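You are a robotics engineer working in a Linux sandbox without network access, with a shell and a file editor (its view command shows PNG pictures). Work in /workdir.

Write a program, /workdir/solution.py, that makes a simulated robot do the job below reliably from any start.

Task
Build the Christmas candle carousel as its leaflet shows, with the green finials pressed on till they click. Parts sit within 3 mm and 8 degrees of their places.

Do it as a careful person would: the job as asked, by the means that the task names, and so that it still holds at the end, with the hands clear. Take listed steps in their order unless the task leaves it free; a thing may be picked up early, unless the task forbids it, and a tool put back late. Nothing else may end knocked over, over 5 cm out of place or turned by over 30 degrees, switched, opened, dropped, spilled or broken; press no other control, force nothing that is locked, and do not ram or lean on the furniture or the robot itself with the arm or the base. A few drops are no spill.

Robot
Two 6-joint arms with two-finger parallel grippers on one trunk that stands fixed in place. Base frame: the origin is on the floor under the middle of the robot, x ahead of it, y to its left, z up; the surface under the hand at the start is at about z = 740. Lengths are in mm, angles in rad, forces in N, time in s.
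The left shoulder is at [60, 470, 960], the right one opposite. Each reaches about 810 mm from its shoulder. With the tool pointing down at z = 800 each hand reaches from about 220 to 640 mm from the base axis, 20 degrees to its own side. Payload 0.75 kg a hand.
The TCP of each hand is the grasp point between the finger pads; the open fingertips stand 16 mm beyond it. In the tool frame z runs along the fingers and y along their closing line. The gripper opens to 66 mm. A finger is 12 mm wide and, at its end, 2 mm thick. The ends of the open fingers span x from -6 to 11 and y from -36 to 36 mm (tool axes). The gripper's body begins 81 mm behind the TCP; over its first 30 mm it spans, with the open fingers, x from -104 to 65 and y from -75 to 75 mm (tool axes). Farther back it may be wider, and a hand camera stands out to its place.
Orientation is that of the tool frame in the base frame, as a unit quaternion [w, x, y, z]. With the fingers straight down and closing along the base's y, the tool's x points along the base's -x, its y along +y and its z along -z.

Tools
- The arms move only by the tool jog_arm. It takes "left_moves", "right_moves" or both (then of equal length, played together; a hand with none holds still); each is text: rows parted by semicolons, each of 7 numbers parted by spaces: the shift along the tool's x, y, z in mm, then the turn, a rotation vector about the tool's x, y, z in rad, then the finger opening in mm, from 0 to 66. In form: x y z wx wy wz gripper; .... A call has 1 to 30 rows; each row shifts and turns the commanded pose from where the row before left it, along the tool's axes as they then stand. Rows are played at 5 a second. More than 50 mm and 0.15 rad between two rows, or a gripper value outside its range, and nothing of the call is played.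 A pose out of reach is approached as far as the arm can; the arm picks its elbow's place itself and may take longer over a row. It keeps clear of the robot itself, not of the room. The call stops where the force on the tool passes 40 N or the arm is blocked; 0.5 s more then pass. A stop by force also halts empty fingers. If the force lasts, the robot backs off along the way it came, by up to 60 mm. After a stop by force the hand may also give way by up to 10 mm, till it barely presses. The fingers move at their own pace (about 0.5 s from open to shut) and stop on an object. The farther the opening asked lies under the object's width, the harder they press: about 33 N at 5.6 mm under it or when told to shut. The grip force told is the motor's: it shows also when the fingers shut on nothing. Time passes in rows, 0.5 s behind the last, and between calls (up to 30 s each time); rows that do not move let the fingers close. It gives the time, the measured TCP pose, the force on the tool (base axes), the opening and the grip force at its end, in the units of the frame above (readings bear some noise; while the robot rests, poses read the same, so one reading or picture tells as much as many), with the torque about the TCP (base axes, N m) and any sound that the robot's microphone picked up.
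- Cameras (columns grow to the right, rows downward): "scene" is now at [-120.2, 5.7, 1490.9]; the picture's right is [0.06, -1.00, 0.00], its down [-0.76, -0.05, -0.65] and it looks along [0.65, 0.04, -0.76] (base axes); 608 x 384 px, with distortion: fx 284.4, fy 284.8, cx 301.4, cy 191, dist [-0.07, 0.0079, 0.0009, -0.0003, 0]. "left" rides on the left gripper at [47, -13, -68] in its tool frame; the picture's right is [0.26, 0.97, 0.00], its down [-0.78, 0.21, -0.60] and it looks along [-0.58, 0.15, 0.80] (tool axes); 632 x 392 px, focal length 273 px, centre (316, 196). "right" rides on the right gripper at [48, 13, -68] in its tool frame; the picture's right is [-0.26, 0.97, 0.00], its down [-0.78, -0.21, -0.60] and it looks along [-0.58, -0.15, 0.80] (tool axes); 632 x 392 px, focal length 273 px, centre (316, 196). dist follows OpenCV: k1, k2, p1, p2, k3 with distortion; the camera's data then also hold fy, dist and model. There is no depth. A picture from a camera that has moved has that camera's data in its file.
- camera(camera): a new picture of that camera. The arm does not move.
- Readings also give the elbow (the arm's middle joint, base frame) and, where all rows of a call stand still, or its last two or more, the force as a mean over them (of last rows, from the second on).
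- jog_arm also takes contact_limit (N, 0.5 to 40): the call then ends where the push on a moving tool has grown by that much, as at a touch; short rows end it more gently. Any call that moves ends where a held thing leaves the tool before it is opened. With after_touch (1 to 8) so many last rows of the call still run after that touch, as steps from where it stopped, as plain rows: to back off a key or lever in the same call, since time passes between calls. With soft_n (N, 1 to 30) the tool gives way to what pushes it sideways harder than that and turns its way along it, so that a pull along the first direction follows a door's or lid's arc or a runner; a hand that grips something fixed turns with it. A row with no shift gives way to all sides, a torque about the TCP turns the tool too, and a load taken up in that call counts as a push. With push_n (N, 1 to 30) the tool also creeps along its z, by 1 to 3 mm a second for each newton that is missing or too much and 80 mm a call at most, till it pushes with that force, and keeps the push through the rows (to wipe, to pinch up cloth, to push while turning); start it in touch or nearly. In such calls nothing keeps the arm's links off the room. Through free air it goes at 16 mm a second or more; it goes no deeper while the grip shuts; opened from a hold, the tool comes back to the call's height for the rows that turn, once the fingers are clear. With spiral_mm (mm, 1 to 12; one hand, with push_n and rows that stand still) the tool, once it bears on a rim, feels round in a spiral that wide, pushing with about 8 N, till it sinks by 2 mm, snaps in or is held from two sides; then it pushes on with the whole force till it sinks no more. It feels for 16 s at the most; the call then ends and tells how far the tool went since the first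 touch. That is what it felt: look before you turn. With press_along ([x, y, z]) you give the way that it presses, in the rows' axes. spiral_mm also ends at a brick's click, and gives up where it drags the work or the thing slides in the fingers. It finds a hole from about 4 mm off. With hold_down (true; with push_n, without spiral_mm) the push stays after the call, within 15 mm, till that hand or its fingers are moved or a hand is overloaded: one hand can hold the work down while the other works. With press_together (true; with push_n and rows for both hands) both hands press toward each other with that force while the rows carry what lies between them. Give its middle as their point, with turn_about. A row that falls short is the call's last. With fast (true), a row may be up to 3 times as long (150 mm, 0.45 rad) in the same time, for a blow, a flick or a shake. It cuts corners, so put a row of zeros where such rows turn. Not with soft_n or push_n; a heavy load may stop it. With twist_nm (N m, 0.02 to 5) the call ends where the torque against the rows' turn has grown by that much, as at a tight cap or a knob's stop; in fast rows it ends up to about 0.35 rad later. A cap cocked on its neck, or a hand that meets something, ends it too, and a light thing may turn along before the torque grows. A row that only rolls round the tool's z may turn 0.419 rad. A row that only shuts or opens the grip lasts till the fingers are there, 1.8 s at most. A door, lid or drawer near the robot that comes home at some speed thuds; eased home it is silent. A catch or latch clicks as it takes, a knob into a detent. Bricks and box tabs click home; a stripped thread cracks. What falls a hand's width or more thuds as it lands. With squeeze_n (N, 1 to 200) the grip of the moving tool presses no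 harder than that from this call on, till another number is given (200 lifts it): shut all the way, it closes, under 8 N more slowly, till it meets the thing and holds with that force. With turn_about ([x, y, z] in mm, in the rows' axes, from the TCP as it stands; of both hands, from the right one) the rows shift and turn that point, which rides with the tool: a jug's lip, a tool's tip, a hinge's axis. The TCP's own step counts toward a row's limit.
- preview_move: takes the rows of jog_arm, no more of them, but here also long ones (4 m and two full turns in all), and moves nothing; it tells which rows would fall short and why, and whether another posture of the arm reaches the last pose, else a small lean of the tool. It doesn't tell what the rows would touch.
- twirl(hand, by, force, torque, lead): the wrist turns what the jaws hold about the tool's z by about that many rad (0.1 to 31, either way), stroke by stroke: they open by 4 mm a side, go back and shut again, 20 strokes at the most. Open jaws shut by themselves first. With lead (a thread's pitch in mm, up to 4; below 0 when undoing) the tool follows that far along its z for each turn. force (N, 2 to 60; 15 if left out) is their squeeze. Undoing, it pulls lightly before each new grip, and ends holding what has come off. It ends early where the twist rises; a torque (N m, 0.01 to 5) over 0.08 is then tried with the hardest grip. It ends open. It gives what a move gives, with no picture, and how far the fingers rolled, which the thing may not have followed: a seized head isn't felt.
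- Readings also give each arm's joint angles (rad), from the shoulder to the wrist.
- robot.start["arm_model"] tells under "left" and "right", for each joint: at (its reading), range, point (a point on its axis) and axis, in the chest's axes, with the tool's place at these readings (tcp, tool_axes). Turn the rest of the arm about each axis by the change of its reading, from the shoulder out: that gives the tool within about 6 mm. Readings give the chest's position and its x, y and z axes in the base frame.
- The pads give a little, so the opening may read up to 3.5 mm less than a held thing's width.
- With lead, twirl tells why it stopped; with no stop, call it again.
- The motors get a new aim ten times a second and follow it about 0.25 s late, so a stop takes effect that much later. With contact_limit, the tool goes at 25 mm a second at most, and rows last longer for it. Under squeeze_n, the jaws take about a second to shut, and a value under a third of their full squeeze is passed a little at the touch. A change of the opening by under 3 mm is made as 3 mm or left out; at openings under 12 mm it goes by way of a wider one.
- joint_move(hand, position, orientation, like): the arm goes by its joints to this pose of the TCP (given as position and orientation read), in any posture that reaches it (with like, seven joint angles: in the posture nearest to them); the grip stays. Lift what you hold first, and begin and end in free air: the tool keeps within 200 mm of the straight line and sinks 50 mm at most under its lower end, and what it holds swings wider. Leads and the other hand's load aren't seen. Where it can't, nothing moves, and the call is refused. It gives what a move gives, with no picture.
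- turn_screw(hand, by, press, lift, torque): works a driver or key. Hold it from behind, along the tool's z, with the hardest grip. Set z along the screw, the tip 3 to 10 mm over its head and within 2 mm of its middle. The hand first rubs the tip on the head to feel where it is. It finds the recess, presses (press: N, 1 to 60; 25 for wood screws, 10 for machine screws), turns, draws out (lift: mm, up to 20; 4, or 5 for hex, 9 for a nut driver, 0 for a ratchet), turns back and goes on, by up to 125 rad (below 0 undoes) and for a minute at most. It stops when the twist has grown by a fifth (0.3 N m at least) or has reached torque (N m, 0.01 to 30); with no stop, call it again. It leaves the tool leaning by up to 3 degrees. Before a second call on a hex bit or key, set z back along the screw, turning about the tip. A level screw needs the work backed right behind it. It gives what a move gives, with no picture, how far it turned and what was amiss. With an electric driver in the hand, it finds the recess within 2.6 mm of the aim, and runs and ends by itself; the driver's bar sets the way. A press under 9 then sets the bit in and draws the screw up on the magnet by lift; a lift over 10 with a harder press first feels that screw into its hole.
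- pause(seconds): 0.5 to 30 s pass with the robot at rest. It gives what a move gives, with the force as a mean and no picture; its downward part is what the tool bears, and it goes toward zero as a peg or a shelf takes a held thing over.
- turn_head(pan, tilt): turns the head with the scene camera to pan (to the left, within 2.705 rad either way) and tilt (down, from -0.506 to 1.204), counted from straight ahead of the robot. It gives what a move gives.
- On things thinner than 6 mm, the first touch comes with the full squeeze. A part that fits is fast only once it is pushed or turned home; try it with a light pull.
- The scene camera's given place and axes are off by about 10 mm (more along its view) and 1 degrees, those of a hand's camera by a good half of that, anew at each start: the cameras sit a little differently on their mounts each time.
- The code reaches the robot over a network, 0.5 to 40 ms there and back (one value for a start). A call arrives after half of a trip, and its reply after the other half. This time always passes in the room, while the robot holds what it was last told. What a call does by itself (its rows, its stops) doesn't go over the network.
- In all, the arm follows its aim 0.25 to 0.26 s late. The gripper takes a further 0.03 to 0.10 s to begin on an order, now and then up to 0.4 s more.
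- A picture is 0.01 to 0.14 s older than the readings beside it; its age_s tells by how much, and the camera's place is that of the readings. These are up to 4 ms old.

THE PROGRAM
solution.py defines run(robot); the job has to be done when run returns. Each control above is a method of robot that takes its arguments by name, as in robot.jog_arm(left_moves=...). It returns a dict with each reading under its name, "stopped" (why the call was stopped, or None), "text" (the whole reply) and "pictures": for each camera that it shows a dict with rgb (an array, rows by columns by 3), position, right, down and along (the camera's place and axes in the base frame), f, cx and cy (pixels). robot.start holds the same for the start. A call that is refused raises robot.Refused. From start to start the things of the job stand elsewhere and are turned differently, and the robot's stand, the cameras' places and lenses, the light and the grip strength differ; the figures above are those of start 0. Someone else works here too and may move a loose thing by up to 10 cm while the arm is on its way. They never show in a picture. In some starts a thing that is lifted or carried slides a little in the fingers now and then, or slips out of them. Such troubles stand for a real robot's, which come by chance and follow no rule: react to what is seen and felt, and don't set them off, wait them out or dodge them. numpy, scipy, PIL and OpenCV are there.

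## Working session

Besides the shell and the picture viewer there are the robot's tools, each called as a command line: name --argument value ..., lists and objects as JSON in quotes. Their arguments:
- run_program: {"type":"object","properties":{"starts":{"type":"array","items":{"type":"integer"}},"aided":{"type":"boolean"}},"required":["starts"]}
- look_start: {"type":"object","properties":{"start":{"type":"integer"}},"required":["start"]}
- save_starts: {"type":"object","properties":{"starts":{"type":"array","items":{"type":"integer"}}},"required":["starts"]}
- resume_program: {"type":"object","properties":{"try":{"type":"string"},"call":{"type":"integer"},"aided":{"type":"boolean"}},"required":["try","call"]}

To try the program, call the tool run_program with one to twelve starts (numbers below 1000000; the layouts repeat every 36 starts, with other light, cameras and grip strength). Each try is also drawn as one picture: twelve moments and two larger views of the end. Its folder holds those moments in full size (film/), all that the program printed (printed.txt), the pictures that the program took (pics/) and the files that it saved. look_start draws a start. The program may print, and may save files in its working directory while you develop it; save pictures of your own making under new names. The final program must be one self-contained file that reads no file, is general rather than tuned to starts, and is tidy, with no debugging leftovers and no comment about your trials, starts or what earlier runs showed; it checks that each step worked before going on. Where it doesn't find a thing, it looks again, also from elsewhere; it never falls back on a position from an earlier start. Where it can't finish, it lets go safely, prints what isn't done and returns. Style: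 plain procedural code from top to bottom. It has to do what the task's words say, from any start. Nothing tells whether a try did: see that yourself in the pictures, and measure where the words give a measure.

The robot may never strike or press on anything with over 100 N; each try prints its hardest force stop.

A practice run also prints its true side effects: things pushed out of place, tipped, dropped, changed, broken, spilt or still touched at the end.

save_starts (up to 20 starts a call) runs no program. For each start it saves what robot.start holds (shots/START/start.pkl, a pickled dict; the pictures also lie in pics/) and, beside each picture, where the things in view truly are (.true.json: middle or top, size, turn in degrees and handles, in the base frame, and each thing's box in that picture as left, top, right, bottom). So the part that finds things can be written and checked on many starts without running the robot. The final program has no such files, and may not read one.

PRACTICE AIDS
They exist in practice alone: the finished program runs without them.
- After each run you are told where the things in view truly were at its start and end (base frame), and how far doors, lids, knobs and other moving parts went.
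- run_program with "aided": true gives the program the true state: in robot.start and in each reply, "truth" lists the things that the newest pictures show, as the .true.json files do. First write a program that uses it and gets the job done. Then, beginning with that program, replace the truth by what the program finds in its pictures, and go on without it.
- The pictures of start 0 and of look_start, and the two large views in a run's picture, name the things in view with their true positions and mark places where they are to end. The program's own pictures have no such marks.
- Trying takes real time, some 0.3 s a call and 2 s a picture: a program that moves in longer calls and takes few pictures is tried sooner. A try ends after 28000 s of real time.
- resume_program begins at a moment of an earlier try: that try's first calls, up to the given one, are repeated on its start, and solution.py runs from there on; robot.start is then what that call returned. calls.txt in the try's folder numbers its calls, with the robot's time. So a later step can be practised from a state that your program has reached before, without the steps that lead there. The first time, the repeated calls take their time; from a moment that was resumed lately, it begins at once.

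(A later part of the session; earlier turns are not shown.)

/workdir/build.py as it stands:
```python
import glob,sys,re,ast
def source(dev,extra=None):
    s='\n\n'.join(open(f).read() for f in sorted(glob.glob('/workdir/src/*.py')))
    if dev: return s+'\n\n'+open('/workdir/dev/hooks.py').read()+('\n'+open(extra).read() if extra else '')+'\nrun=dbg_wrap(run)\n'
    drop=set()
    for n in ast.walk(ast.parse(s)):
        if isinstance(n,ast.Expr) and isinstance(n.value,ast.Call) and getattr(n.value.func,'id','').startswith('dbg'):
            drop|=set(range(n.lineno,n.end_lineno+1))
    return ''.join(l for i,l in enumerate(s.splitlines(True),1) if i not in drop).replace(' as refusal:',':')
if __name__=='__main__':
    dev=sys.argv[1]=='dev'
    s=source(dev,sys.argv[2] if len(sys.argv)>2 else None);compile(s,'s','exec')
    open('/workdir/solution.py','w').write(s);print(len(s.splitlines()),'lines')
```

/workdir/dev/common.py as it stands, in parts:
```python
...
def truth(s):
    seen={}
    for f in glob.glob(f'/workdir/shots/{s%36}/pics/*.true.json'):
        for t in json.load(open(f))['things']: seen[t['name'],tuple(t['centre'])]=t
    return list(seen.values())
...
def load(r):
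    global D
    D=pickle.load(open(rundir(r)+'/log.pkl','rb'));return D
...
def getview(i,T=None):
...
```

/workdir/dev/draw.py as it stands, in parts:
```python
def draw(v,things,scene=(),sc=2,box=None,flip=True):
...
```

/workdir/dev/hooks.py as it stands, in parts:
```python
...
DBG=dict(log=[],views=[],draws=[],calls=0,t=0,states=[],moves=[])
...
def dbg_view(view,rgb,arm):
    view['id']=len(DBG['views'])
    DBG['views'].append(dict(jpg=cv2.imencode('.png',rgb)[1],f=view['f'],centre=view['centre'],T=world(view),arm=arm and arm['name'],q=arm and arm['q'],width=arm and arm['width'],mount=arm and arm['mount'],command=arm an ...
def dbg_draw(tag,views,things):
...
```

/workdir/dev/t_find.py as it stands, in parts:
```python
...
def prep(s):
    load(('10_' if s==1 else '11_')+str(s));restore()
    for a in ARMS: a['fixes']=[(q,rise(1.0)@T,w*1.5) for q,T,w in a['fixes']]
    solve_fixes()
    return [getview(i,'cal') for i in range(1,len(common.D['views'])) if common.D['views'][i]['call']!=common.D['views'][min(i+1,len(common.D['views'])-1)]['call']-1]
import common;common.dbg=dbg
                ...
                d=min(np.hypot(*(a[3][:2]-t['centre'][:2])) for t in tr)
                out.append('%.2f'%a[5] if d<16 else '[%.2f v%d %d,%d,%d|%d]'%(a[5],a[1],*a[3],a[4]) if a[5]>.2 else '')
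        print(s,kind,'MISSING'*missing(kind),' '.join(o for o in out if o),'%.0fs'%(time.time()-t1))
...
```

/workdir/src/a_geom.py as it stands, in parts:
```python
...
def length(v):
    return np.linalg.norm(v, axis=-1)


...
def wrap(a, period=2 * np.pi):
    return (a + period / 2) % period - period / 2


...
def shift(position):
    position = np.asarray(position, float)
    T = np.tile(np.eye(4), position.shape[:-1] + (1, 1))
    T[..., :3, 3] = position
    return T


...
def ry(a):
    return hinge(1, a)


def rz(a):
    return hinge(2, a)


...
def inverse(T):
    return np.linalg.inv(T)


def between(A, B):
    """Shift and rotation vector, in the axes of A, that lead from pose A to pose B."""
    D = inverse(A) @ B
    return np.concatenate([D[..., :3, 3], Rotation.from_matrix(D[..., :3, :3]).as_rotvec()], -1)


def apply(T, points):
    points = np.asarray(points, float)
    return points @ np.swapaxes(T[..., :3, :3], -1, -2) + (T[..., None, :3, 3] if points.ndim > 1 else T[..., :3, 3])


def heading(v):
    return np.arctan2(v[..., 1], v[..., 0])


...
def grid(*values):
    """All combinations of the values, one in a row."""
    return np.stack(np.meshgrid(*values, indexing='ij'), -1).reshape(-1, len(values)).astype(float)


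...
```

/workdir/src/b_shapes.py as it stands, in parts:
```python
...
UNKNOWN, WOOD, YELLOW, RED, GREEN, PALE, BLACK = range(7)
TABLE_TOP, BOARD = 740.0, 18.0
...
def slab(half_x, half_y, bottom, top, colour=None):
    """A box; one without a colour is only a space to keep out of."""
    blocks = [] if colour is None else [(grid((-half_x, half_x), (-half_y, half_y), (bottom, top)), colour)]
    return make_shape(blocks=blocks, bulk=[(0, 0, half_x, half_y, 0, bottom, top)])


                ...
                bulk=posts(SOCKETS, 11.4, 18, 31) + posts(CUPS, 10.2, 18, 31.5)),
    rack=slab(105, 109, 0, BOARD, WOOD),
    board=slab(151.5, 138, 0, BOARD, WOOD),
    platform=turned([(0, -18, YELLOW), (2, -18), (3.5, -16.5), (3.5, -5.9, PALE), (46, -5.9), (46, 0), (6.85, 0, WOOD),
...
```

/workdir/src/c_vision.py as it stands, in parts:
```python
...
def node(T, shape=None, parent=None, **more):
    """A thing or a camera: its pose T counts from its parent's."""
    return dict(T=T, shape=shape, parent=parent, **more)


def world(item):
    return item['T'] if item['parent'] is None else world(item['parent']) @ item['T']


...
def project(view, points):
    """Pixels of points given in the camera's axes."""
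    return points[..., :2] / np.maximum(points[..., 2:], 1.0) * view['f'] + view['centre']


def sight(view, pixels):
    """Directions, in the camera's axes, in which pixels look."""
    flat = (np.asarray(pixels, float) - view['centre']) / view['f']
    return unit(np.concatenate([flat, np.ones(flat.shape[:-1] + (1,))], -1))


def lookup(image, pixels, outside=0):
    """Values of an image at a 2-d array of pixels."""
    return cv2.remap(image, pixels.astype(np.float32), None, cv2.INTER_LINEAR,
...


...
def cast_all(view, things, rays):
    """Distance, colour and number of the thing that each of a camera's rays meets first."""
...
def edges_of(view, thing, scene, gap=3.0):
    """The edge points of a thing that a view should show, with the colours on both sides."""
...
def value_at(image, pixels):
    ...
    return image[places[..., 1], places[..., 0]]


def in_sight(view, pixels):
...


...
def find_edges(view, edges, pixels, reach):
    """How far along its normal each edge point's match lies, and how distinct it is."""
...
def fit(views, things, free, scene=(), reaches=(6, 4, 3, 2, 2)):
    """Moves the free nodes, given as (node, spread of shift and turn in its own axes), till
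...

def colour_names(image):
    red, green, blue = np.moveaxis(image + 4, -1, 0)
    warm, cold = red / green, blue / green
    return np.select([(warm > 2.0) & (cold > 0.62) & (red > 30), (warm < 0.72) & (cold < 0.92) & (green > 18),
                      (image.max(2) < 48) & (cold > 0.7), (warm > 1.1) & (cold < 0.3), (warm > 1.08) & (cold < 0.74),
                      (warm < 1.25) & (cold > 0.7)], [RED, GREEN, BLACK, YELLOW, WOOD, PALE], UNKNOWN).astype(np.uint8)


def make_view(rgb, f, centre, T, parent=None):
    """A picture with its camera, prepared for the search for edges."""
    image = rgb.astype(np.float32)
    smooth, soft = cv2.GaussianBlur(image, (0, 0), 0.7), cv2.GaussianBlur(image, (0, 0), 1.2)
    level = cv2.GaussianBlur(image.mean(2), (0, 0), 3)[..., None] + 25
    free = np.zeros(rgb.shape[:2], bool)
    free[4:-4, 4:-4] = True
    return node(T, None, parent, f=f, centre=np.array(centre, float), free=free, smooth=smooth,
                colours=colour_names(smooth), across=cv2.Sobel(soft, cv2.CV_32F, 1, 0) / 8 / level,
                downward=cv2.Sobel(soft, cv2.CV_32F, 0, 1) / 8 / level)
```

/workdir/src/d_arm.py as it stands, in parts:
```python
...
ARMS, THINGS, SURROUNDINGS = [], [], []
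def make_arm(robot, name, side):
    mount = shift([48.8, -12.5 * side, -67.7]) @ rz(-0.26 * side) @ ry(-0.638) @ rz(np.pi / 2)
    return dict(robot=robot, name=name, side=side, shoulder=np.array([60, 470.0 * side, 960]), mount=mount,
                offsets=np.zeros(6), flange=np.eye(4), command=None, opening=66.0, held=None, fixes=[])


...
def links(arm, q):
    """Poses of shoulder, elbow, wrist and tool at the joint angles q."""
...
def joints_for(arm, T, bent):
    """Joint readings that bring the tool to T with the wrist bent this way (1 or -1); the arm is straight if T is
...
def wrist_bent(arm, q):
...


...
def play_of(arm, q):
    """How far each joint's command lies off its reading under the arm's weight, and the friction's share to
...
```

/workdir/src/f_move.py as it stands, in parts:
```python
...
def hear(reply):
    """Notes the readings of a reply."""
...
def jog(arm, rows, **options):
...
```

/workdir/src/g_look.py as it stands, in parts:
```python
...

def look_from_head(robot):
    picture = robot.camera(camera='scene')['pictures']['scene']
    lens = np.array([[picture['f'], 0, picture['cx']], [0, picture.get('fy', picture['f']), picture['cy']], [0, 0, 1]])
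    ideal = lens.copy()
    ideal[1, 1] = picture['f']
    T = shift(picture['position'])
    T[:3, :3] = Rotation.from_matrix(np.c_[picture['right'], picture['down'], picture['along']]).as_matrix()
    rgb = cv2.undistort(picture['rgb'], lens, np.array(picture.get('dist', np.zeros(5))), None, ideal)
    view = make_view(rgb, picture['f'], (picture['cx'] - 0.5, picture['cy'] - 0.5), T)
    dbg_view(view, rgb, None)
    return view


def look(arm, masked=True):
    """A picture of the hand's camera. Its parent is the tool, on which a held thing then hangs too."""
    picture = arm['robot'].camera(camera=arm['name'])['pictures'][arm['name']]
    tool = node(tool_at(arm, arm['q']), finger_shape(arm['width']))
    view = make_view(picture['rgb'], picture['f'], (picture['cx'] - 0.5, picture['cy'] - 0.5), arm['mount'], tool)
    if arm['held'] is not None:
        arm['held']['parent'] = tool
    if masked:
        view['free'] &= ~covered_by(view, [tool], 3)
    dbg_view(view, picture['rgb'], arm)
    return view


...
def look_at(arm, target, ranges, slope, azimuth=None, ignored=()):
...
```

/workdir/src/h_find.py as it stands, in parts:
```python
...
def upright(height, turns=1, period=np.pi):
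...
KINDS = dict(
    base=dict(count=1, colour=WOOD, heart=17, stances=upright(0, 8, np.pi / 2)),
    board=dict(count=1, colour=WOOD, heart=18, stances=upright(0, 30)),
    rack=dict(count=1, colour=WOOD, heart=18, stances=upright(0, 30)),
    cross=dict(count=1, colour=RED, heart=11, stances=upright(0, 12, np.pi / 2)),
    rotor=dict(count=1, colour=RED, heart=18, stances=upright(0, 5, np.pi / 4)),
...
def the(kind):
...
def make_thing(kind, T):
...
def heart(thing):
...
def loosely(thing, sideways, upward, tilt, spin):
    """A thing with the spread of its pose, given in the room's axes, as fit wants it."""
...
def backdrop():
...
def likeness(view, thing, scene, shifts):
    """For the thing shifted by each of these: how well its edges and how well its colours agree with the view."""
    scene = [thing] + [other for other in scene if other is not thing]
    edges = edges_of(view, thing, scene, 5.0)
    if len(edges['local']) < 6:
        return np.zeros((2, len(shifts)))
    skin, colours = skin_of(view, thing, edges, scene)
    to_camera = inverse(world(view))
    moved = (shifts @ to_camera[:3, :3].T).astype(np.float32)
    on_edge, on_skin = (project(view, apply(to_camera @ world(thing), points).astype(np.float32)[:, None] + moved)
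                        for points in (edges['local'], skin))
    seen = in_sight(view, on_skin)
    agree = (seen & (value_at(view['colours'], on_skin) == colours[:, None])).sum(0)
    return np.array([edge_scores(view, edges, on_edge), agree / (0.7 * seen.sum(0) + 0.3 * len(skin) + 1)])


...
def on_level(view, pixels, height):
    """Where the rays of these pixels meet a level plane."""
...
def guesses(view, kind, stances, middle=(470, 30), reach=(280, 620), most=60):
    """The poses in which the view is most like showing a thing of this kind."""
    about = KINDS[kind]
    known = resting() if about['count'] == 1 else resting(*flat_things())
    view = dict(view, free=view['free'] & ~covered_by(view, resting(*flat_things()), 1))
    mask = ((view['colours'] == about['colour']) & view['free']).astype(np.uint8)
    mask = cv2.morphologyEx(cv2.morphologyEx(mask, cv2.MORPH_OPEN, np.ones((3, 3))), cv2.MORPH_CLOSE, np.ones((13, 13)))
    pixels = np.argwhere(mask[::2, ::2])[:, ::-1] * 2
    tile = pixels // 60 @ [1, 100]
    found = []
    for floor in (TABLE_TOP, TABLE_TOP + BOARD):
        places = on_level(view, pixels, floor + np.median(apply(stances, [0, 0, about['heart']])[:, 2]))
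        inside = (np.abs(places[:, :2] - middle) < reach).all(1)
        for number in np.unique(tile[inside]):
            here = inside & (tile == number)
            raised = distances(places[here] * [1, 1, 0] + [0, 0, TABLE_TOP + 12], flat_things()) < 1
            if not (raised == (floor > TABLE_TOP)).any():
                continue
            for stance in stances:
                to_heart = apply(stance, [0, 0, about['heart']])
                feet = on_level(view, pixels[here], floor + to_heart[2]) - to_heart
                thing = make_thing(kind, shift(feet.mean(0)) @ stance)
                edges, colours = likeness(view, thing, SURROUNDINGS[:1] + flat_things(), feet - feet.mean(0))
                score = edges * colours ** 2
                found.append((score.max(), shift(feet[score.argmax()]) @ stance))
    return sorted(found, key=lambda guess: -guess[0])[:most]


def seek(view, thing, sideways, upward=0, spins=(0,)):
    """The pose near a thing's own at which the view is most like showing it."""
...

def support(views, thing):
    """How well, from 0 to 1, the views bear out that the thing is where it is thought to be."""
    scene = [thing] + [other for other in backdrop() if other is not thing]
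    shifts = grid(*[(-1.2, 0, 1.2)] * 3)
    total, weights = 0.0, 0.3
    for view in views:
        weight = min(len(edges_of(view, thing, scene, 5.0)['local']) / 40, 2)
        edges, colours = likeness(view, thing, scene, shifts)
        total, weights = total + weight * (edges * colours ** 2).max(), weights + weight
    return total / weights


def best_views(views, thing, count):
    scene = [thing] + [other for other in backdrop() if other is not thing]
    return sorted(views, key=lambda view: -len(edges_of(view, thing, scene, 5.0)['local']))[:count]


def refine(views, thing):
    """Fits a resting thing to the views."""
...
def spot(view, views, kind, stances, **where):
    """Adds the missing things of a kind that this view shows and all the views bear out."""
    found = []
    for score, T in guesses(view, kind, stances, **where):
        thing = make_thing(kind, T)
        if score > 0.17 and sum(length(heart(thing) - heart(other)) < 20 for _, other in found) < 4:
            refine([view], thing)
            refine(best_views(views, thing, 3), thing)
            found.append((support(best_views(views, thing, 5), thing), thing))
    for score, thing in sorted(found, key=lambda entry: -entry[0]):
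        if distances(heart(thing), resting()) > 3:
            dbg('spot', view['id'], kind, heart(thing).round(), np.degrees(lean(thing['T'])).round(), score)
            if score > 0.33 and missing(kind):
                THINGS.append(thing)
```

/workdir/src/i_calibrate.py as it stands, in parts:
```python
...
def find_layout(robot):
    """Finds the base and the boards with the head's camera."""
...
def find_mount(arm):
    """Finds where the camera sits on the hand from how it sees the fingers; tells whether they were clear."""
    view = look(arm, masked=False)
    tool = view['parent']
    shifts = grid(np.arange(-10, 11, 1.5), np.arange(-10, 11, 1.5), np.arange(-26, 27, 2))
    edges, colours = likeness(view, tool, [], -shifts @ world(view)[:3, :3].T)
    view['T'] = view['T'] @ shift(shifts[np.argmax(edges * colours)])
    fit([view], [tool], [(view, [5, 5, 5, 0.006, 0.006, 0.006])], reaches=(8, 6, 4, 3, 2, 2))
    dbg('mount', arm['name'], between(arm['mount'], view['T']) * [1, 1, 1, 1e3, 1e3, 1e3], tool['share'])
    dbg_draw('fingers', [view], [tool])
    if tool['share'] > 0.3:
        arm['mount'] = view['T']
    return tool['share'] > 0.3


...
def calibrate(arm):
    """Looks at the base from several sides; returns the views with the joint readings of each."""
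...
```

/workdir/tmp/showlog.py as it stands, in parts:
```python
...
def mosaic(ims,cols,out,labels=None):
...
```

View /workdir/tmp/a.png

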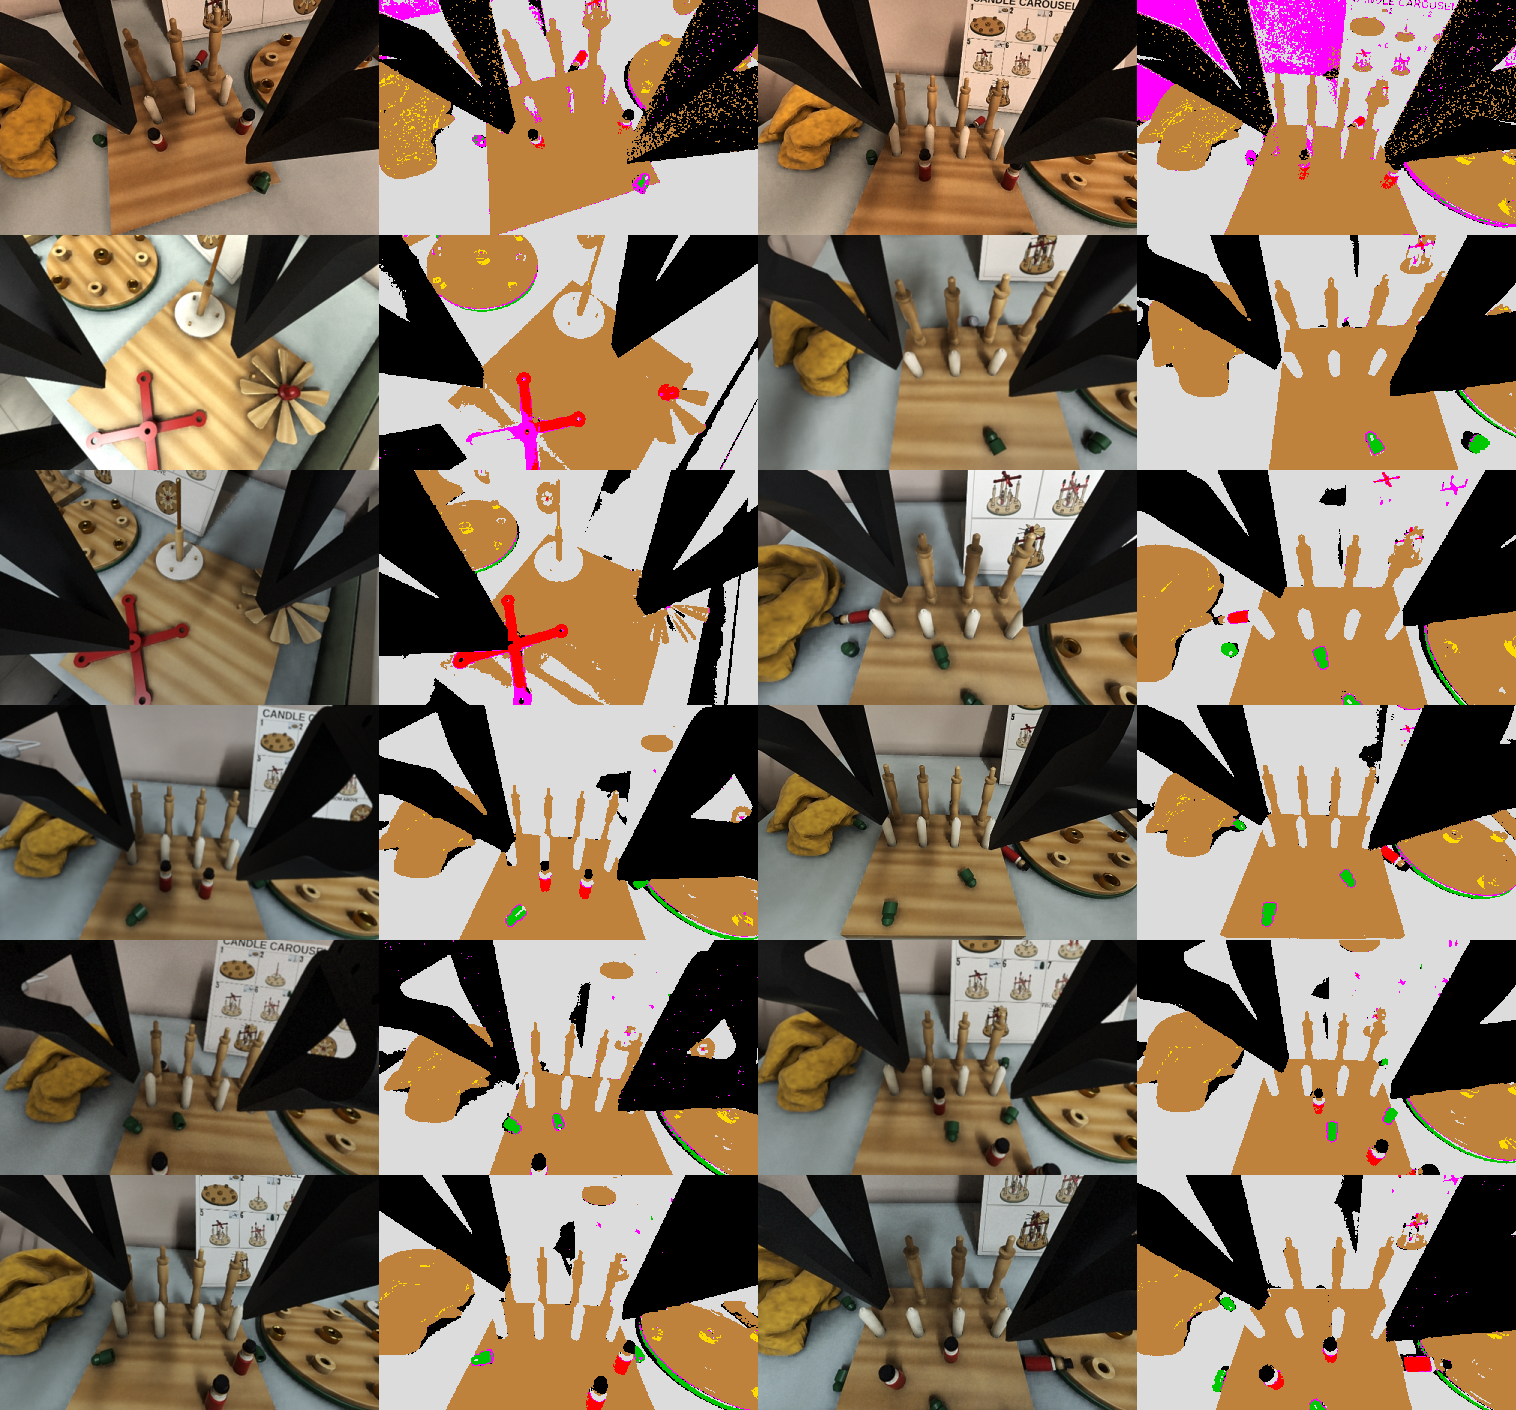

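```bash
cd /workdir/dev && export OMP_NUM_THREADS=1; cat > t_col2.py <<'E'
from t_find import *
import collections
H=collections.defaultdict(list)
for s in (1,2,14,17,20,23,30,33,34):
    V=prep(s)
    for t in truth(s):
        k=[k for k in KINDS if k in t['name']][0]
        if t['tilt']<3: THINGS.append(make_thing(k,shift([*t['centre'][:2],t['foot_top_z'][0]+(18 if k=='platform' else 0)])@rz(np.radians(t['yaw']+45))))
    THINGS[:]=[t for t in THINGS if t['kind']!='platform']
    ratios=[];HS=collections.defaultdict(list)
    for v in V:
        px=grid(np.arange(8,630,8),np.arange(8,390,8));px=px[in_sight(v,px)]
        P=on_level(v,px,740);d,c,o=cast_all(v,backdrop(),sight(v,px));rgb=v['smooth'][px[:,1].astype(int),px[:,0].astype(int)]
        m=(o==0)&(np.abs(P[:,0]-420)<180)&(np.abs(P[:,1])<400)&(rgb[:,1]>50)
        g=np.median(rgb[m]/rgb[m,1:2],0);ratios.append(g[[0,2]])
        hsv=cv2.cvtColor((rgb/g).astype(np.float32)[None],cv2.COLOR_RGB2HSV)[0]
        Q=on_level(v,px,770)[:,:2]-the('rack')['T'][:2,3]
        HS['cloth'].append(hsv[length(Q-[100,240])<50])
        for k in('rack','board','base','candle','pillar','cross'): HS[k].append(hsv[np.isin(o,[i for i,t in enumerate(backdrop()) if t.get('kind')==k])])
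    r=np.array(ratios);print(s,'L',r[:-8].mean(0),r[:-8].std(0),'R',r[-8:].mean(0),r[-8:].std(0),'cloth',np.percentile(np.concatenate(HS['cloth']),[20,50],axis=0)[:,:2].ravel(),'rack',np.percentile(np.concatenate(HS['rack']),[50,90],axis=0)[:,:2].ravel())
    for k in HS: H[k]+=HS[k]
for k in H: print(k,np.percentile(np.concatenate(H[k]),[5,25,50,75,95],axis=0).T[:2].round(2).tolist())
E
python3 t_col2.py
```

```text
1 L [1.05 0.87] [0.11 0.14] R [0.94 0.96] [0.01 0.  ] cloth [33.1   0.48 38.5   0.58] rack [ 32.7    0.36 220.21   0.56]
2 L [0.96 0.99] [0.09 0.1 ] R [0.93 1.01] [0.03 0.02] cloth [31.54  0.52 33.88  0.71] rack [ 30.93   0.5  192.17   0.59]
14 L [0.9  1.02] [0.   0.01] R [0.96 0.99] [0. 0.] cloth [33.15  0.72 35.53  0.75] rack [29.56  0.53 33.01  0.6 ]
17 L [0.9  1.03] [0.01 0.  ] R [0.96 0.99] [0. 0.] cloth [33.59  0.71 36.28  0.75] rack [29.36  0.54 30.87  0.6 ]
20 L [0.95 0.98] [0.01 0.01] R [0.97 0.99] [0. 0.] cloth [33.53  0.73 36.42  0.76] rack [31.83  0.53 33.99  0.6 ]
23 L [0.95 0.99] [0.01 0.01] R [0.96 1.  ] [0. 0.] cloth [33.34  0.69 35.48  0.75] rack [30.43  0.53 34.93  0.6 ]
30 L [0.94 1.  ] [0.01 0.01] R [0.94 0.99] [0.01 0.  ] cloth [32.54  0.68 34.8   0.76] rack [ 30.47   0.53 110.2    0.6 ]
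33 L [0.93 1.  ] [0.06 0.06] R [0.95 0.97] [0.   0.01] cloth [35.03  0.62 40.3   0.66] rack [30.48  0.52 71.27  0.6 ]
34 L [1.1  0.89] [0.01 0.01] R [0.95 0.97] [0.   0.01] cloth [32.91  0.74 35.23  0.76] rack [29.6   0.56 31.59  0.62]
cloth [[29.59, 33.52, 35.74, 38.3, 45.53], [0.2, 0.66, 0.74, 0.77, 0.8]]
rack [[26.99, 29.18, 30.31, 32.21, 193.44], [0.03, 0.43, 0.53, 0.57, 0.62]]
board [[17.8, 29.45, 31.36, 33.14, 169.47], [0.02, 0.22, 0.49, 0.54, 0.6]]
base [[27.35, 29.57, 30.97, 32.38, 40.48], [0.32, 0.51, 0.57, 0.62, 0.79]]
candle [[26.53, 29.23, 30.52, 32.01, 131.57], [0.12, 0.2, 0.27, 0.45, 0.59]]
pillar [[24.11, 28.99, 30.39, 31.95, 78.57], [0.04, 0.35, 0.54, 0.58, 0.64]]
cross [[0.37, 1.01, 2.96, 22.86, 358.96], [0.27, 0.58, 0.79, 0.85, 0.92]]
```

```bash
cd /workdir && export OMP_NUM_THREADS=1; python3 - <<'E'
s=open('src/c_vision.py').read()
i=s.index('def colour_names');j=s.index('def make_view')
s=s[:i]+'''def colour_names(image):
    hue, strength, light = np.moveaxis(cv2.cvtColor(image + 2, cv2.COLOR_RGB2HSV), -1, 0)
    tinted = strength * light > 7
    return np.select([tinted & (np.abs(wrap(hue + 6, 360)) < 17) & (strength > 0.26),
                      tinted & (np.abs(hue - 130) < 48) & (strength > 0.2), (light < 52) & (strength < 0.4),
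                      (np.abs(hue - 42) < 11) & (strength > 0.66), (np.abs(hue - 34) < 18) & (strength > 0.29),
                      strength <= 0.29], [RED, GREEN, BLACK, YELLOW, WOOD, PALE], UNKNOWN).astype(np.uint8)


'''+s[j:]
open('src/c_vision.py','w').write(s)
s=open('src/g_look.py').read()
s=s.replace('''def look_from_head''','''def table_tint(view):
    """The camera's colour cast, from the grey table."""
    pixels = project(view, apply(inverse(world(view)), grid(range(260, 660, 10), range(-420, 420, 10), [TABLE_TOP])))
    colours = lookup(view['smooth'], pixels[in_sight(view, pixels)][None])[0]
    colours = colours[colours[:, 1] > 0.5 * np.percentile(colours[:, 1], 90)]
    colours = colours / colours.mean(1, keepdims=True)
    return np.median(colours[colours[:, 2] >= np.percentile(colours[:, 2], 92) - 0.06], 0)


def look_from_head''')
s=s.replace('''    view = make_view(rgb, picture['f'], (picture['cx'] - 0.5, picture['cy'] - 0.5), T)
    dbg_view(view, rgb, None)''','''    optics = picture['f'], (picture['cx'] - 0.5, picture['cy'] - 0.5), T
    rgb = rgb / table_tint(make_view(rgb, *optics))
    view = make_view(rgb, *optics)
    dbg_view(view, rgb, None)''')
s=s.replace('''    view = make_view(picture['rgb'], picture['f'], (picture['cx'] - 0.5, picture['cy'] - 0.5), arm['mount'], tool)''','''    rgb = picture['rgb'] / arm['tint']
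    view = make_view(rgb, picture['f'], (picture['cx'] - 0.5, picture['cy'] - 0.5), arm['mount'], tool)''').replace("dbg_view(view, picture['rgb'], arm)","dbg_view(view, rgb, arm)")
open('src/g_look.py','w').write(s)
s=open('src/d_arm.py').read().replace("offsets=np.zeros(6), flange","tint=np.ones(3), offsets=np.zeros(6), flange");open('src/d_arm.py','w').write(s)
s=open('src/i_calibrate.py').read().replace("        arm['mount'] = view['T']","        arm.update(mount=view['T'], tint=table_tint(view))");open('src/i_calibrate.py','w').write(s)
s=open('dev/hooks.py').read().replace("cv2.imencode('.png',rgb)","cv2.imencode('.jpg',np.clip(rgb+.5,0,255).astype(np.uint8),[cv2.IMWRITE_JPEG_QUALITY,98,cv2.IMWRITE_JPEG_SAMPLING_FACTOR,cv2.IMWRITE_JPEG_SAMPLING_FACTOR_444])");open('dev/hooks.py','w').write(s)
s=open('dev/t_find.py').read()
s=s.replace("    return [getview(i,'cal')","""    for name in('left','right'):
        ds=[(i,d) for i,d in enumerate(common.D['views']) if d['arm']==name];g=table_tint(getview(ds[0][0]))
        for i,d in ds: d['jpg']=cv2.imencode('.bmp',np.clip(cv2.imdecode(d['jpg'],1)/g,0,255).astype(np.uint8))[1]
    return [getview(i,'cal')""")
open('dev/t_find.py','w').write(s)
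E
df -h /workdir | tail -1; du -sh runs/011_start2; cd dev; cat > t_boards.py <<'E'
from t_find import *
ims=[]
for s in (14,17,20,34):
    V=prep(s)
    for k,size in(('rack',[105,109]),('board',[151.5,138])):
        t=the(k);y=heading(t['T'][:,0]);t['T']=shift(t['T'][:3,3])@rz(wrap(y,np.pi/2));v=best_views(V,t,1)[0];t['T']=seek(v,t,40,0,(-.04,0,.04));size=np.array(size,float)
        for it in range(5):
            t['shape']=slab(*size,0,18,WOOD);W=best_views(V,t,8);fit(W,[t],[loosely(t,10,.1,.002,.1)],backdrop(),(6,4))
            O=[[],[]]
            for v in W:
                e=edges_of(v,t,backdrop());T=inverse(world(v))@t['T'];px=project(v,apply(T,e['local']));off,w=find_edges(v,e,px,6-it)
                for a in(0,1):
                    m=(np.abs(np.abs(e['local'][:,a])-size[a])<.01)&(w>.8)&~e['crease'];d=np.zeros((m.sum(),3));d[:,a]=np.sign(e['local'][m,a])
                    j=((project(v,apply(T,e['local'][m]+d))-px[m])*e['normals'][m]).sum(1);O[a]+=list(zip(off[m]/j,d[:,a]))
            for a in(0,1):
                o=np.array(O[a]);size[a]+=np.mean([np.median(o[o[:,1]==g,0]) for g in(-1,1)])
        print(s,k,size,t['T'][:3,3],round(t['share'],2))
        if k=='rack': ims.append(draw(W[0],[t],backdrop(),1.1))
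mosaic(ims,2,'/workdir/tmp/a.png')
E
python3 t_boards.py
```

```text
/dev/vda        252G  1.9G   80G   3% /
22M	runs/011_start2
14 rack [107.14 107.04] [397.75 256.19 739.42] 0.74
14 board [149.65 138.43] [ 407.13 -306.1   739.49] 0.69
17 rack [106.81 106.99] [408.71 251.75 739.  ] 0.71
17 board [149.39 138.75] [ 396.93 -289.34  740.12] 0.74
20 rack [106.83 106.92] [440.38 359.18 738.71] 0.73
20 board [149.24 139.4 ] [ 455.2  -177.16  739.73] 0.66
34 rack [106.74 106.96] [509.42 254.01 739.49] 0.75
34 board [149.56 139.4 ] [ 488.47 -282.47  739.92] 0.85
```

```bash
cd /workdir && export OMP_NUM_THREADS=1; python3 - <<'E'
s=open('src/b_shapes.py').read().replace('slab(105, 109,','slab(107, 107,').replace('slab(151.5, 138,','slab(149.5, 139,');open('src/b_shapes.py','w').write(s)
s=open('src/h_find.py').read()
s=s.replace("rack=dict(count=1, colour=WOOD, heart=18, stances=upright(0, 30))","rack=dict(count=1, colour=WOOD, heart=18, stances=upright(0, 15, np.pi / 2))")
i=s.index('def support');j=s.index('def best_views')
s=s[:i]+'''def support(views, thing):
    """How well, from 0 to 1, the views bear out that the thing is where it is thought to be."""
    scene = [thing] + [other for other in backdrop() if other is not thing]
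    total, weights = 0.0, 0.2
    for view in views:
        edges = edges_of(view, thing, scene)
        if len(edges['local']):
            pixels = project(view, apply(inverse(world(view)) @ world(thing), edges['local']))
            offset, distinct = find_edges(view, edges, pixels, 3)
            hits = np.average(np.minimum(1.5 * distinct, 1) * np.clip(2 - np.abs(offset), 0, 1),
                              weights=np.where(edges['crease'], 0.2, 1))
            weight = min(len(pixels) / 60, 2)
            total += weight * hits * min(1.15 * likeness(view, thing, scene, np.zeros((1, 3)))[1, 0], 1)
            weights += weight
    return total / weights


'''+s[j:]
s=s.replace("if score > 0.33 and missing","if score > 0.45 and missing").replace("if score > 0.17 and sum","if score > 0.17 and len(found) < 16 and sum")
open('src/h_find.py','w').write(s)
s=open('dev/t_find.py').read().replace("if a[5]>.2 else","if a[5]>.25 else");open('dev/t_find.py','w').write(s)
E
cd dev; (python3 t_find.py 1 2 17 20 > ../tmp/o1 2>&1 & python3 t_find.py 14 34 23 30 33 > ../tmp/o2 2>&1; wait; cat ../tmp/o1 ../tmp/o2 | grep -v ^rack | cut -c1-230)
```

```text
1 cross  0.48 1s
1 rotor MISSING 0.39 0.24 0.24 0.19 0.39 0.38 0.21 0.19 3s
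1 platform  0.59 1s
1 candle MISSING 0.24 0.23 0.18 0.18 0.64 0.25 0.23 0.21 0.46 0.43 [0.38 v9 745,112,763|0] [0.29 v9 726,323,764|1] [0.26 v9 750,221,763|1] [0.31 v10 702,323,764|1] [0.29 v2 557,242,763|0] [0.27 v2 553,240,781|0] [0.26 v2 550,239,7
1 pillar  0.81 0.80 0.68 [0.29 v11 477,396,832|2] [0.28 v11 563,319,815|0] [0.28 v11 564,381,815|0] 0.76 [0.30 v8 479,343,833|1] [0.29 v8 478,343,833|1] [0.26 v8 505,300,832|1] [0.26 v8 499,296,832|0] 0.19 3s
1 singer MISSINGMISSING [0.84 v12 566,224,747|91] 0.04 0.21 3s
1 finial MISSING [0.64 v11 459,225,748|100] [0.72 v8 384,213,748|96] 0.71 0.34 0.24 2s
2 cross  0.85 1s
2 rotor  0.76 1s
2 platform  0.75 0.19 1s
2 candle MISSINGMISSING 0.60 0.39 0.34 [0.32 v11 761,253,763|1] [0.30 v11 551,415,762|1] [0.28 v11 636,276,782|2] 0.27 [0.25 v11 652,275,763|1] 0.40 [0.31 v8 551,414,763|1] [0.26 v8 643,275,763|1] 0.13 0.69 0.33 [0.30 v9 656,220,7
2 pillar  0.81 0.77 0.73 [0.33 v11 627,262,815|0] [0.32 v11 552,279,832|2] [0.29 v11 631,324,814|2] 0.24 0.79 [0.32 v9 541,281,832|1] 0.28 5s
2 singer  0.81 0.08 0.83 0.66 2s
2 finial  0.81 [0.65 v11 521,302,765|97] [0.46 v11 477,271,763|112] 0.43 0.38 0.36 0.30 0.69 2s
17 cross  0.69 1s
17 rotor  0.77 1s
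17 platform  0.78 [0.27 v21 500,-195,787|1] 1s
17 candle MISSINGMISSING [0.38 v11 747,-269,763|0] 0.31 0.31 [0.30 v11 527,235,781|1] [0.34 v8 520,234,763|0] 0.56 [0.34 v9 748,-59,764|1] 0.39 [0.30 v10 518,235,781|1] [0.26 v10 725,-34,763|0] [0.38 v12 266,-477,763|0] [0.30 v12 
17 pillar  0.79 0.62 0.59 [0.25 v11 368,222,831|2] 0.64 [0.42 v8 506,222,815|1] [0.25 v8 436,96,814|0] 3s
17 singer MISSING 0.64 0.41 0.35 0.78 0.42 0.42 0.42 0.32 2s
17 finial  [0.69 v11 346,302,765|92] 0.52 [0.75 v8 283,287,747|98] 0.49 3s
20 cross  0.86 3s
20 rotor  0.68 1s
20 platform  0.82 [0.31 v21 579,-101,786|0] 1s
20 candle  0.57 0.45 0.57 [0.32 v8 194,262,763|1] [0.29 v8 483,448,763|0] [0.29 v8 225,139,763|1] 0.17 0.46 [0.31 v9 556,311,763|0] [0.29 v9 685,61,763|0] [0.29 v9 555,313,781|1] [0.29 v9 638,545,763|0] [0.26 v9 688,59,762|0] 4s
20 pillar  0.84 0.75 0.67 0.45 [0.43 v11 507,333,834|2] [0.32 v11 543,268,813|2] [0.26 v11 494,431,832|3] [0.30 v8 461,295,814|1] 0.83 [0.34 v9 508,355,832|1] [0.29 v9 475,288,833|2] [0.27 v9 475,287,833|2] 0.27 [0.26 v9 475,348,8
20 singer  0.88 0.86 0.84 2s
20 finial  [0.78 v11 355,415,765|97] [0.73 v11 524,518,746|99] 0.72 0.21 0.73 2s
14 cross  0.79 1s
14 rotor  0.86 1s
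14 platform  0.74 0.32 0s
14 candle MISSINGMISSING 0.46 0.37 [0.28 v11 740,-38,763|0] [0.28 v11 437,352,763|1] [0.25 v11 524,243,763|2] [0.25 v11 564,205,764|1] [0.25 v11 514,243,782|2] [0.31 v8 521,244,781|3] [0.27 v8 514,243,782|2] [0.26 v8 693,163,763|0
14 pillar  0.90 0.85 0.83 0.41 0.40 0.37 [0.32 v11 421,201,832|2] [0.27 v11 500,290,815|1] [0.32 v8 397,247,832|0] [0.27 v8 410,200,832|2] 0.54 [0.27 v9 443,224,833|3] [0.26 v9 460,270,833|1] 5s
14 singer  0.43 0.41 [0.38 v11 386,134,749|89] [0.36 v11 386,135,749|89] 0.39 [0.39 v8 388,132,747|100] [0.39 v8 387,134,749|81] 0.58 0.40 0.33 [0.25 v10 383,133,766|96] 0.25 0.45 0.42 0.39 0.39 0.34 [0.26 v13 382,134,763|90] 0.85
14 finial  [0.77 v11 477,407,748|99] 0.73 0.33 0.73 [0.67 v8 318,175,767|0] 2s
34 cross  0.82 1s
34 rotor  0.73 0s
34 platform  0.74 1s
34 candle MISSING 0.37 0.35 [0.31 v11 557,375,763|0] 0.28 [0.31 v8 632,299,781|1] [0.27 v8 671,-65,762|0] [0.26 v8 671,-65,762|0] 0.68 0.65 0.59 0.37 [0.37 v9 547,354,763|0] [0.37 v9 547,355,763|0] [0.34 v9 548,356,782|0] [0.33 v9
34 pillar  0.84 0.81 0.80 0.80 [0.29 v11 468,49,814|1] [0.27 v11 481,85,815|1] 2s
34 singer  0.70 0.59 [0.28 v11 649,167,748|91] [0.27 v11 649,168,749|91] 0.27 0.16 0.73 0.25 0.13 0.03 3s
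34 finial  0.72 [0.53 v8 407,172,765|60] [0.67 v13 345,263,747|95] 0.65 3s
23 cross  0.57 1s
23 rotor  0.66 1s
23 platform  0.76 0.30 1s
23 candle MISSINGMISSINGMISSING 0.34 0.33 [0.27 v11 591,238,763|0] [0.26 v11 589,241,781|1] 0.25 0.42 [0.37 v8 586,176,763|1] 0.35 [0.34 v8 586,176,781|2] [0.28 v8 746,71,763|0] [0.41 v9 707,173,764|1] [0.40 v9 692,174,763|0] [0.2
23 pillar  0.79 0.78 0.75 0.71 [0.31 v11 494,184,831|2] 1s
23 singer  0.73 0.56 0.08 0.04 0.04 0.04 0.48 2s
23 finial  [0.72 v11 444,296,766|96] [0.68 v11 456,236,766|99] 0.44 0.42 0.32 0.25 0.62 [0.29 v12 351,186,753|95] [0.27 v12 351,185,752|94] 0.66 3s
30 cross  0.84 1s
30 rotor  0.86 1s
30 platform  0.72 1s
30 candle MISSINGMISSINGMISSING [0.31 v11 575,192,782|1] [0.30 v11 632,187,763|0] [0.25 v11 503,114,763|0] 0.22 [0.29 v8 579,161,763|0] [0.28 v8 747,-122,763|0] [0.28 v8 751,-124,763|0] [0.27 v8 670,192,763|0] [0.25 v8 605,189,763
30 pillar  0.74 0.73 0.72 [0.29 v11 433,204,831|2] [0.26 v8 445,238,830|3] 0.65 [0.30 v9 507,186,832|2] [0.27 v9 499,235,831|3] 4s
30 singer  0.47 0.50 0.47 2s
30 finial  [0.68 v11 413,198,766|97] [0.67 v11 435,113,767|105] 0.57 0.78 2s
33 cross  0.84 1s
33 rotor  0.81 1s
33 platform  0.70 1s
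33 candle MISSINGMISSINGMISSING 0.40 0.25 0.24 0.19 [0.31 v9 694,267,763|1] [0.32 v12 686,266,763|1] [0.26 v12 695,176,763|0] [0.47 v13 262,322,763|0] [0.38 v13 226,258,763|0] [0.28 v13 253,182,763|0] [0.31 v2 688,267,763|0] [0.29
33 pillar  0.74 0.72 0.65 0.58 [0.27 v8 506,260,833|1] [0.27 v8 514,256,834|2] 3s
33 singer MISSING 0.54 0.49 0.02 0.21 5s
33 finial MISSINGMISSING 0.67 [0.57 v11 482,396,769|95] [0.40 v8 386,216,754|0] [0.34 v8 386,219,754|56] [0.34 v8 386,221,754|76] [0.32 v8 385,216,751|111] [0.42 v13 388,216,755|41] [0.33 v13 386,218,754|39] [0.31 v13 384,216,751|
```

```bash
cd /workdir/dev && export OMP_NUM_THREADS=1; cat > t_dbg.py <<'E'
from t_find import *
PAL=np.array([(255,0,255),(60,130,190),(0,220,255),(0,0,255),(0,200,0),(220,220,220),(0,0,0)],np.uint8)
ims=[]
for s,i,c in ((30,11,(482,205,785)),(33,13,(386,216,754)),(1,20,(533,-294,776)),(1,9,(569,351,765)),(33,12,(623,208,765)),(17,13,(265,163,749))):
    V=prep(s);a,t,_=pickle.load(open(f'/workdir/tmp/world{s}.pkl','rb'));THINGS[:]=t;v=[v for v in V if v['id']==i][0]
    p=project(v,apply(inverse(world(v)),c));box=(p[0]-75,p[1]-75,150,150)
    th=THINGS[3:]+[make_thing('candle',shift([*t['centre'][:2],746])) for t in truth(s) if 'candle' in t['name']]
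    ims.append(draw(v,th,backdrop(),2.5,box));ims.append(draw(dict(v,rgb=PAL[v['colours']][:,:,::-1]),[],[],2.5,box))
mosaic(ims,4,'/workdir/tmp/a.png')
E
python3 t_dbg.py
```

```text
(no output)
```

View /workdir/tmp/a.png

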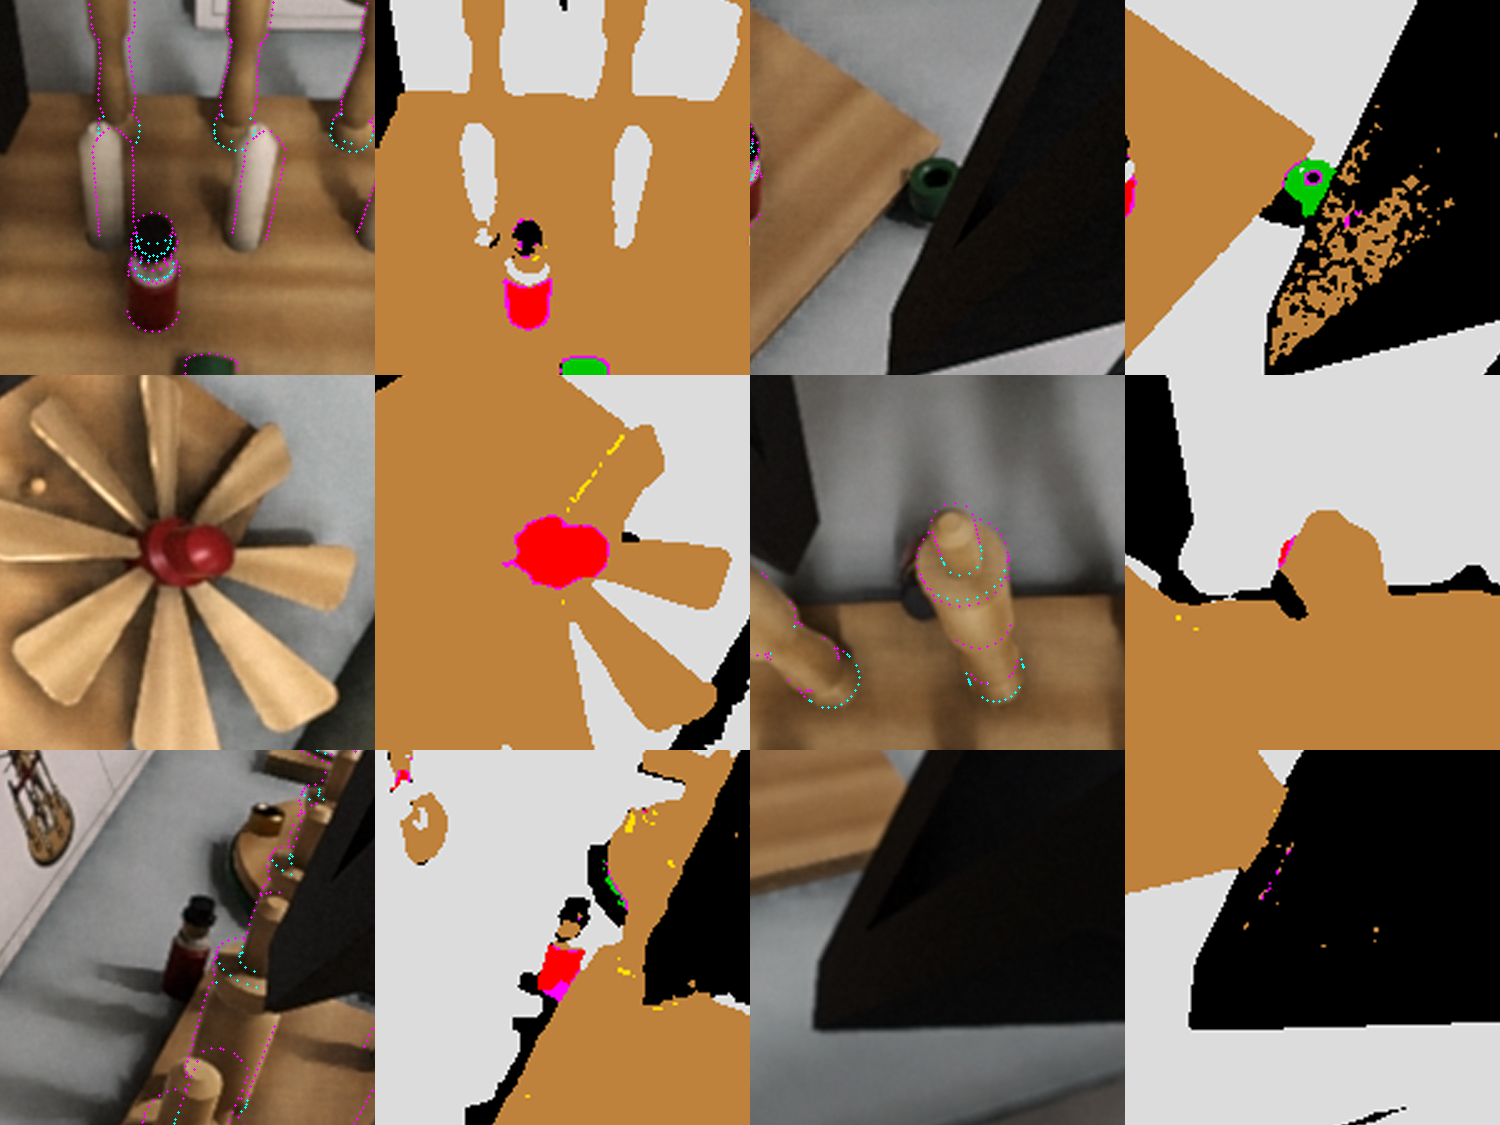

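```bash
cd /workdir && export OMP_NUM_THREADS=1; python3 - <<'E'
s=open('src/c_vision.py').read()
i=s.index('def colour_names');j=s.index('def make_view')
s=s[:i]+'''def colour_bits(image):
    """For each pixel, one bit for every colour that it may be."""
    hue, strength, light = np.moveaxis(cv2.cvtColor(image + 2, cv2.COLOR_RGB2HSV), -1, 0)
    tinted = strength * light > 7
    masks = {RED: tinted & (np.abs(wrap(hue + 5, 360)) < 18) & (strength > 0.24),
             GREEN: tinted & (np.abs(hue - 127) < 51) & (strength > 0.18),
             BLACK: (light < 40) | (light < 85) & (strength < 0.35),
             YELLOW: (np.abs(hue - 42) < 11) & (strength > 0.65),
             WOOD: tinted & (np.abs(hue - 33) < 18) & (strength > 0.21),
             PALE: (strength < 0.4) & (light > 35)}
    return sum(mask.astype(np.uint8) << colour for colour, mask in masks.items())


'''+s[j:].replace('colour_names','colour_bits')
open('src/c_vision.py','w').write(s)
s=open('src/h_find.py').read()
s=s.replace("(value_at(view['colours'], on_skin) == colours[:, None])","(value_at(view['colours'], on_skin) >> colours[:, None])")
s=s.replace("((view['colours'] == about['colour']) & view['free']).astype(np.uint8)","(view['colours'] >> about['colour']) & view['free']")
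open('src/h_find.py','w').write(s)
E
cat > dev/x_small.py <<'E'
def run(robot):
    ARMS[:]=[make_arm(robot,'left',1),make_arm(robot,'right',-1)]
    hear(robot.start)
    find_layout(robot)
    b=heart(the('base'))
    SURROUNDINGS[-1]=node(shift([b[0]+150,b[1],TABLE_TOP])@ry(0.2)@shift([100,0,0]),slab(100,900,0,400))
    SURROUNDINGS.append(node(the('rack')['T'],slab(125,130,0,140)))
    SURROUNDINGS.append(node(the('board')['T'],slab(160,150,0,180)))
    arm=ARMS[0];calibrate(arm);rng=np.random.default_rng(1);base=the('base')
    look_at(arm,heart(base),(190,220,250),0.8,-0.2)
    out=[];c0=arm['command'].copy();q0=arm['q'];fr=play_of(arm,q0)[1];c0=q0+play_of(arm,q0)[0];d=np.ones(6)
    for k in range(130):
        c=arm['command'].copy()
        d=np.where(c-c0>fr+.007,-1,np.where(c-c0<-fr-.007,1,d))
        c+=d*rng.uniform(.0003,.003,6)*[1,2.5,1,1,1,1]
        T=links(arm,[arm['command'],c])[3];arm['command']=c
        jog(arm,[between(*T)]+[np.zeros(6)]*(k>65))
        v=look(arm);tool=v['parent'];fit([v],[base],[(tool,[3,3,3,.01,.01,.01])],backdrop(),(4,3,2,2))
        out.append((c,arm['q'],joints_for(arm,tool['T'],wrist_bent(arm,q0))))
    DBG['small']=out;DBG['play']=play_of(arm,q0)
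E
python3 build.py dev dev/x_small.py
```

```text
1186 lines
```

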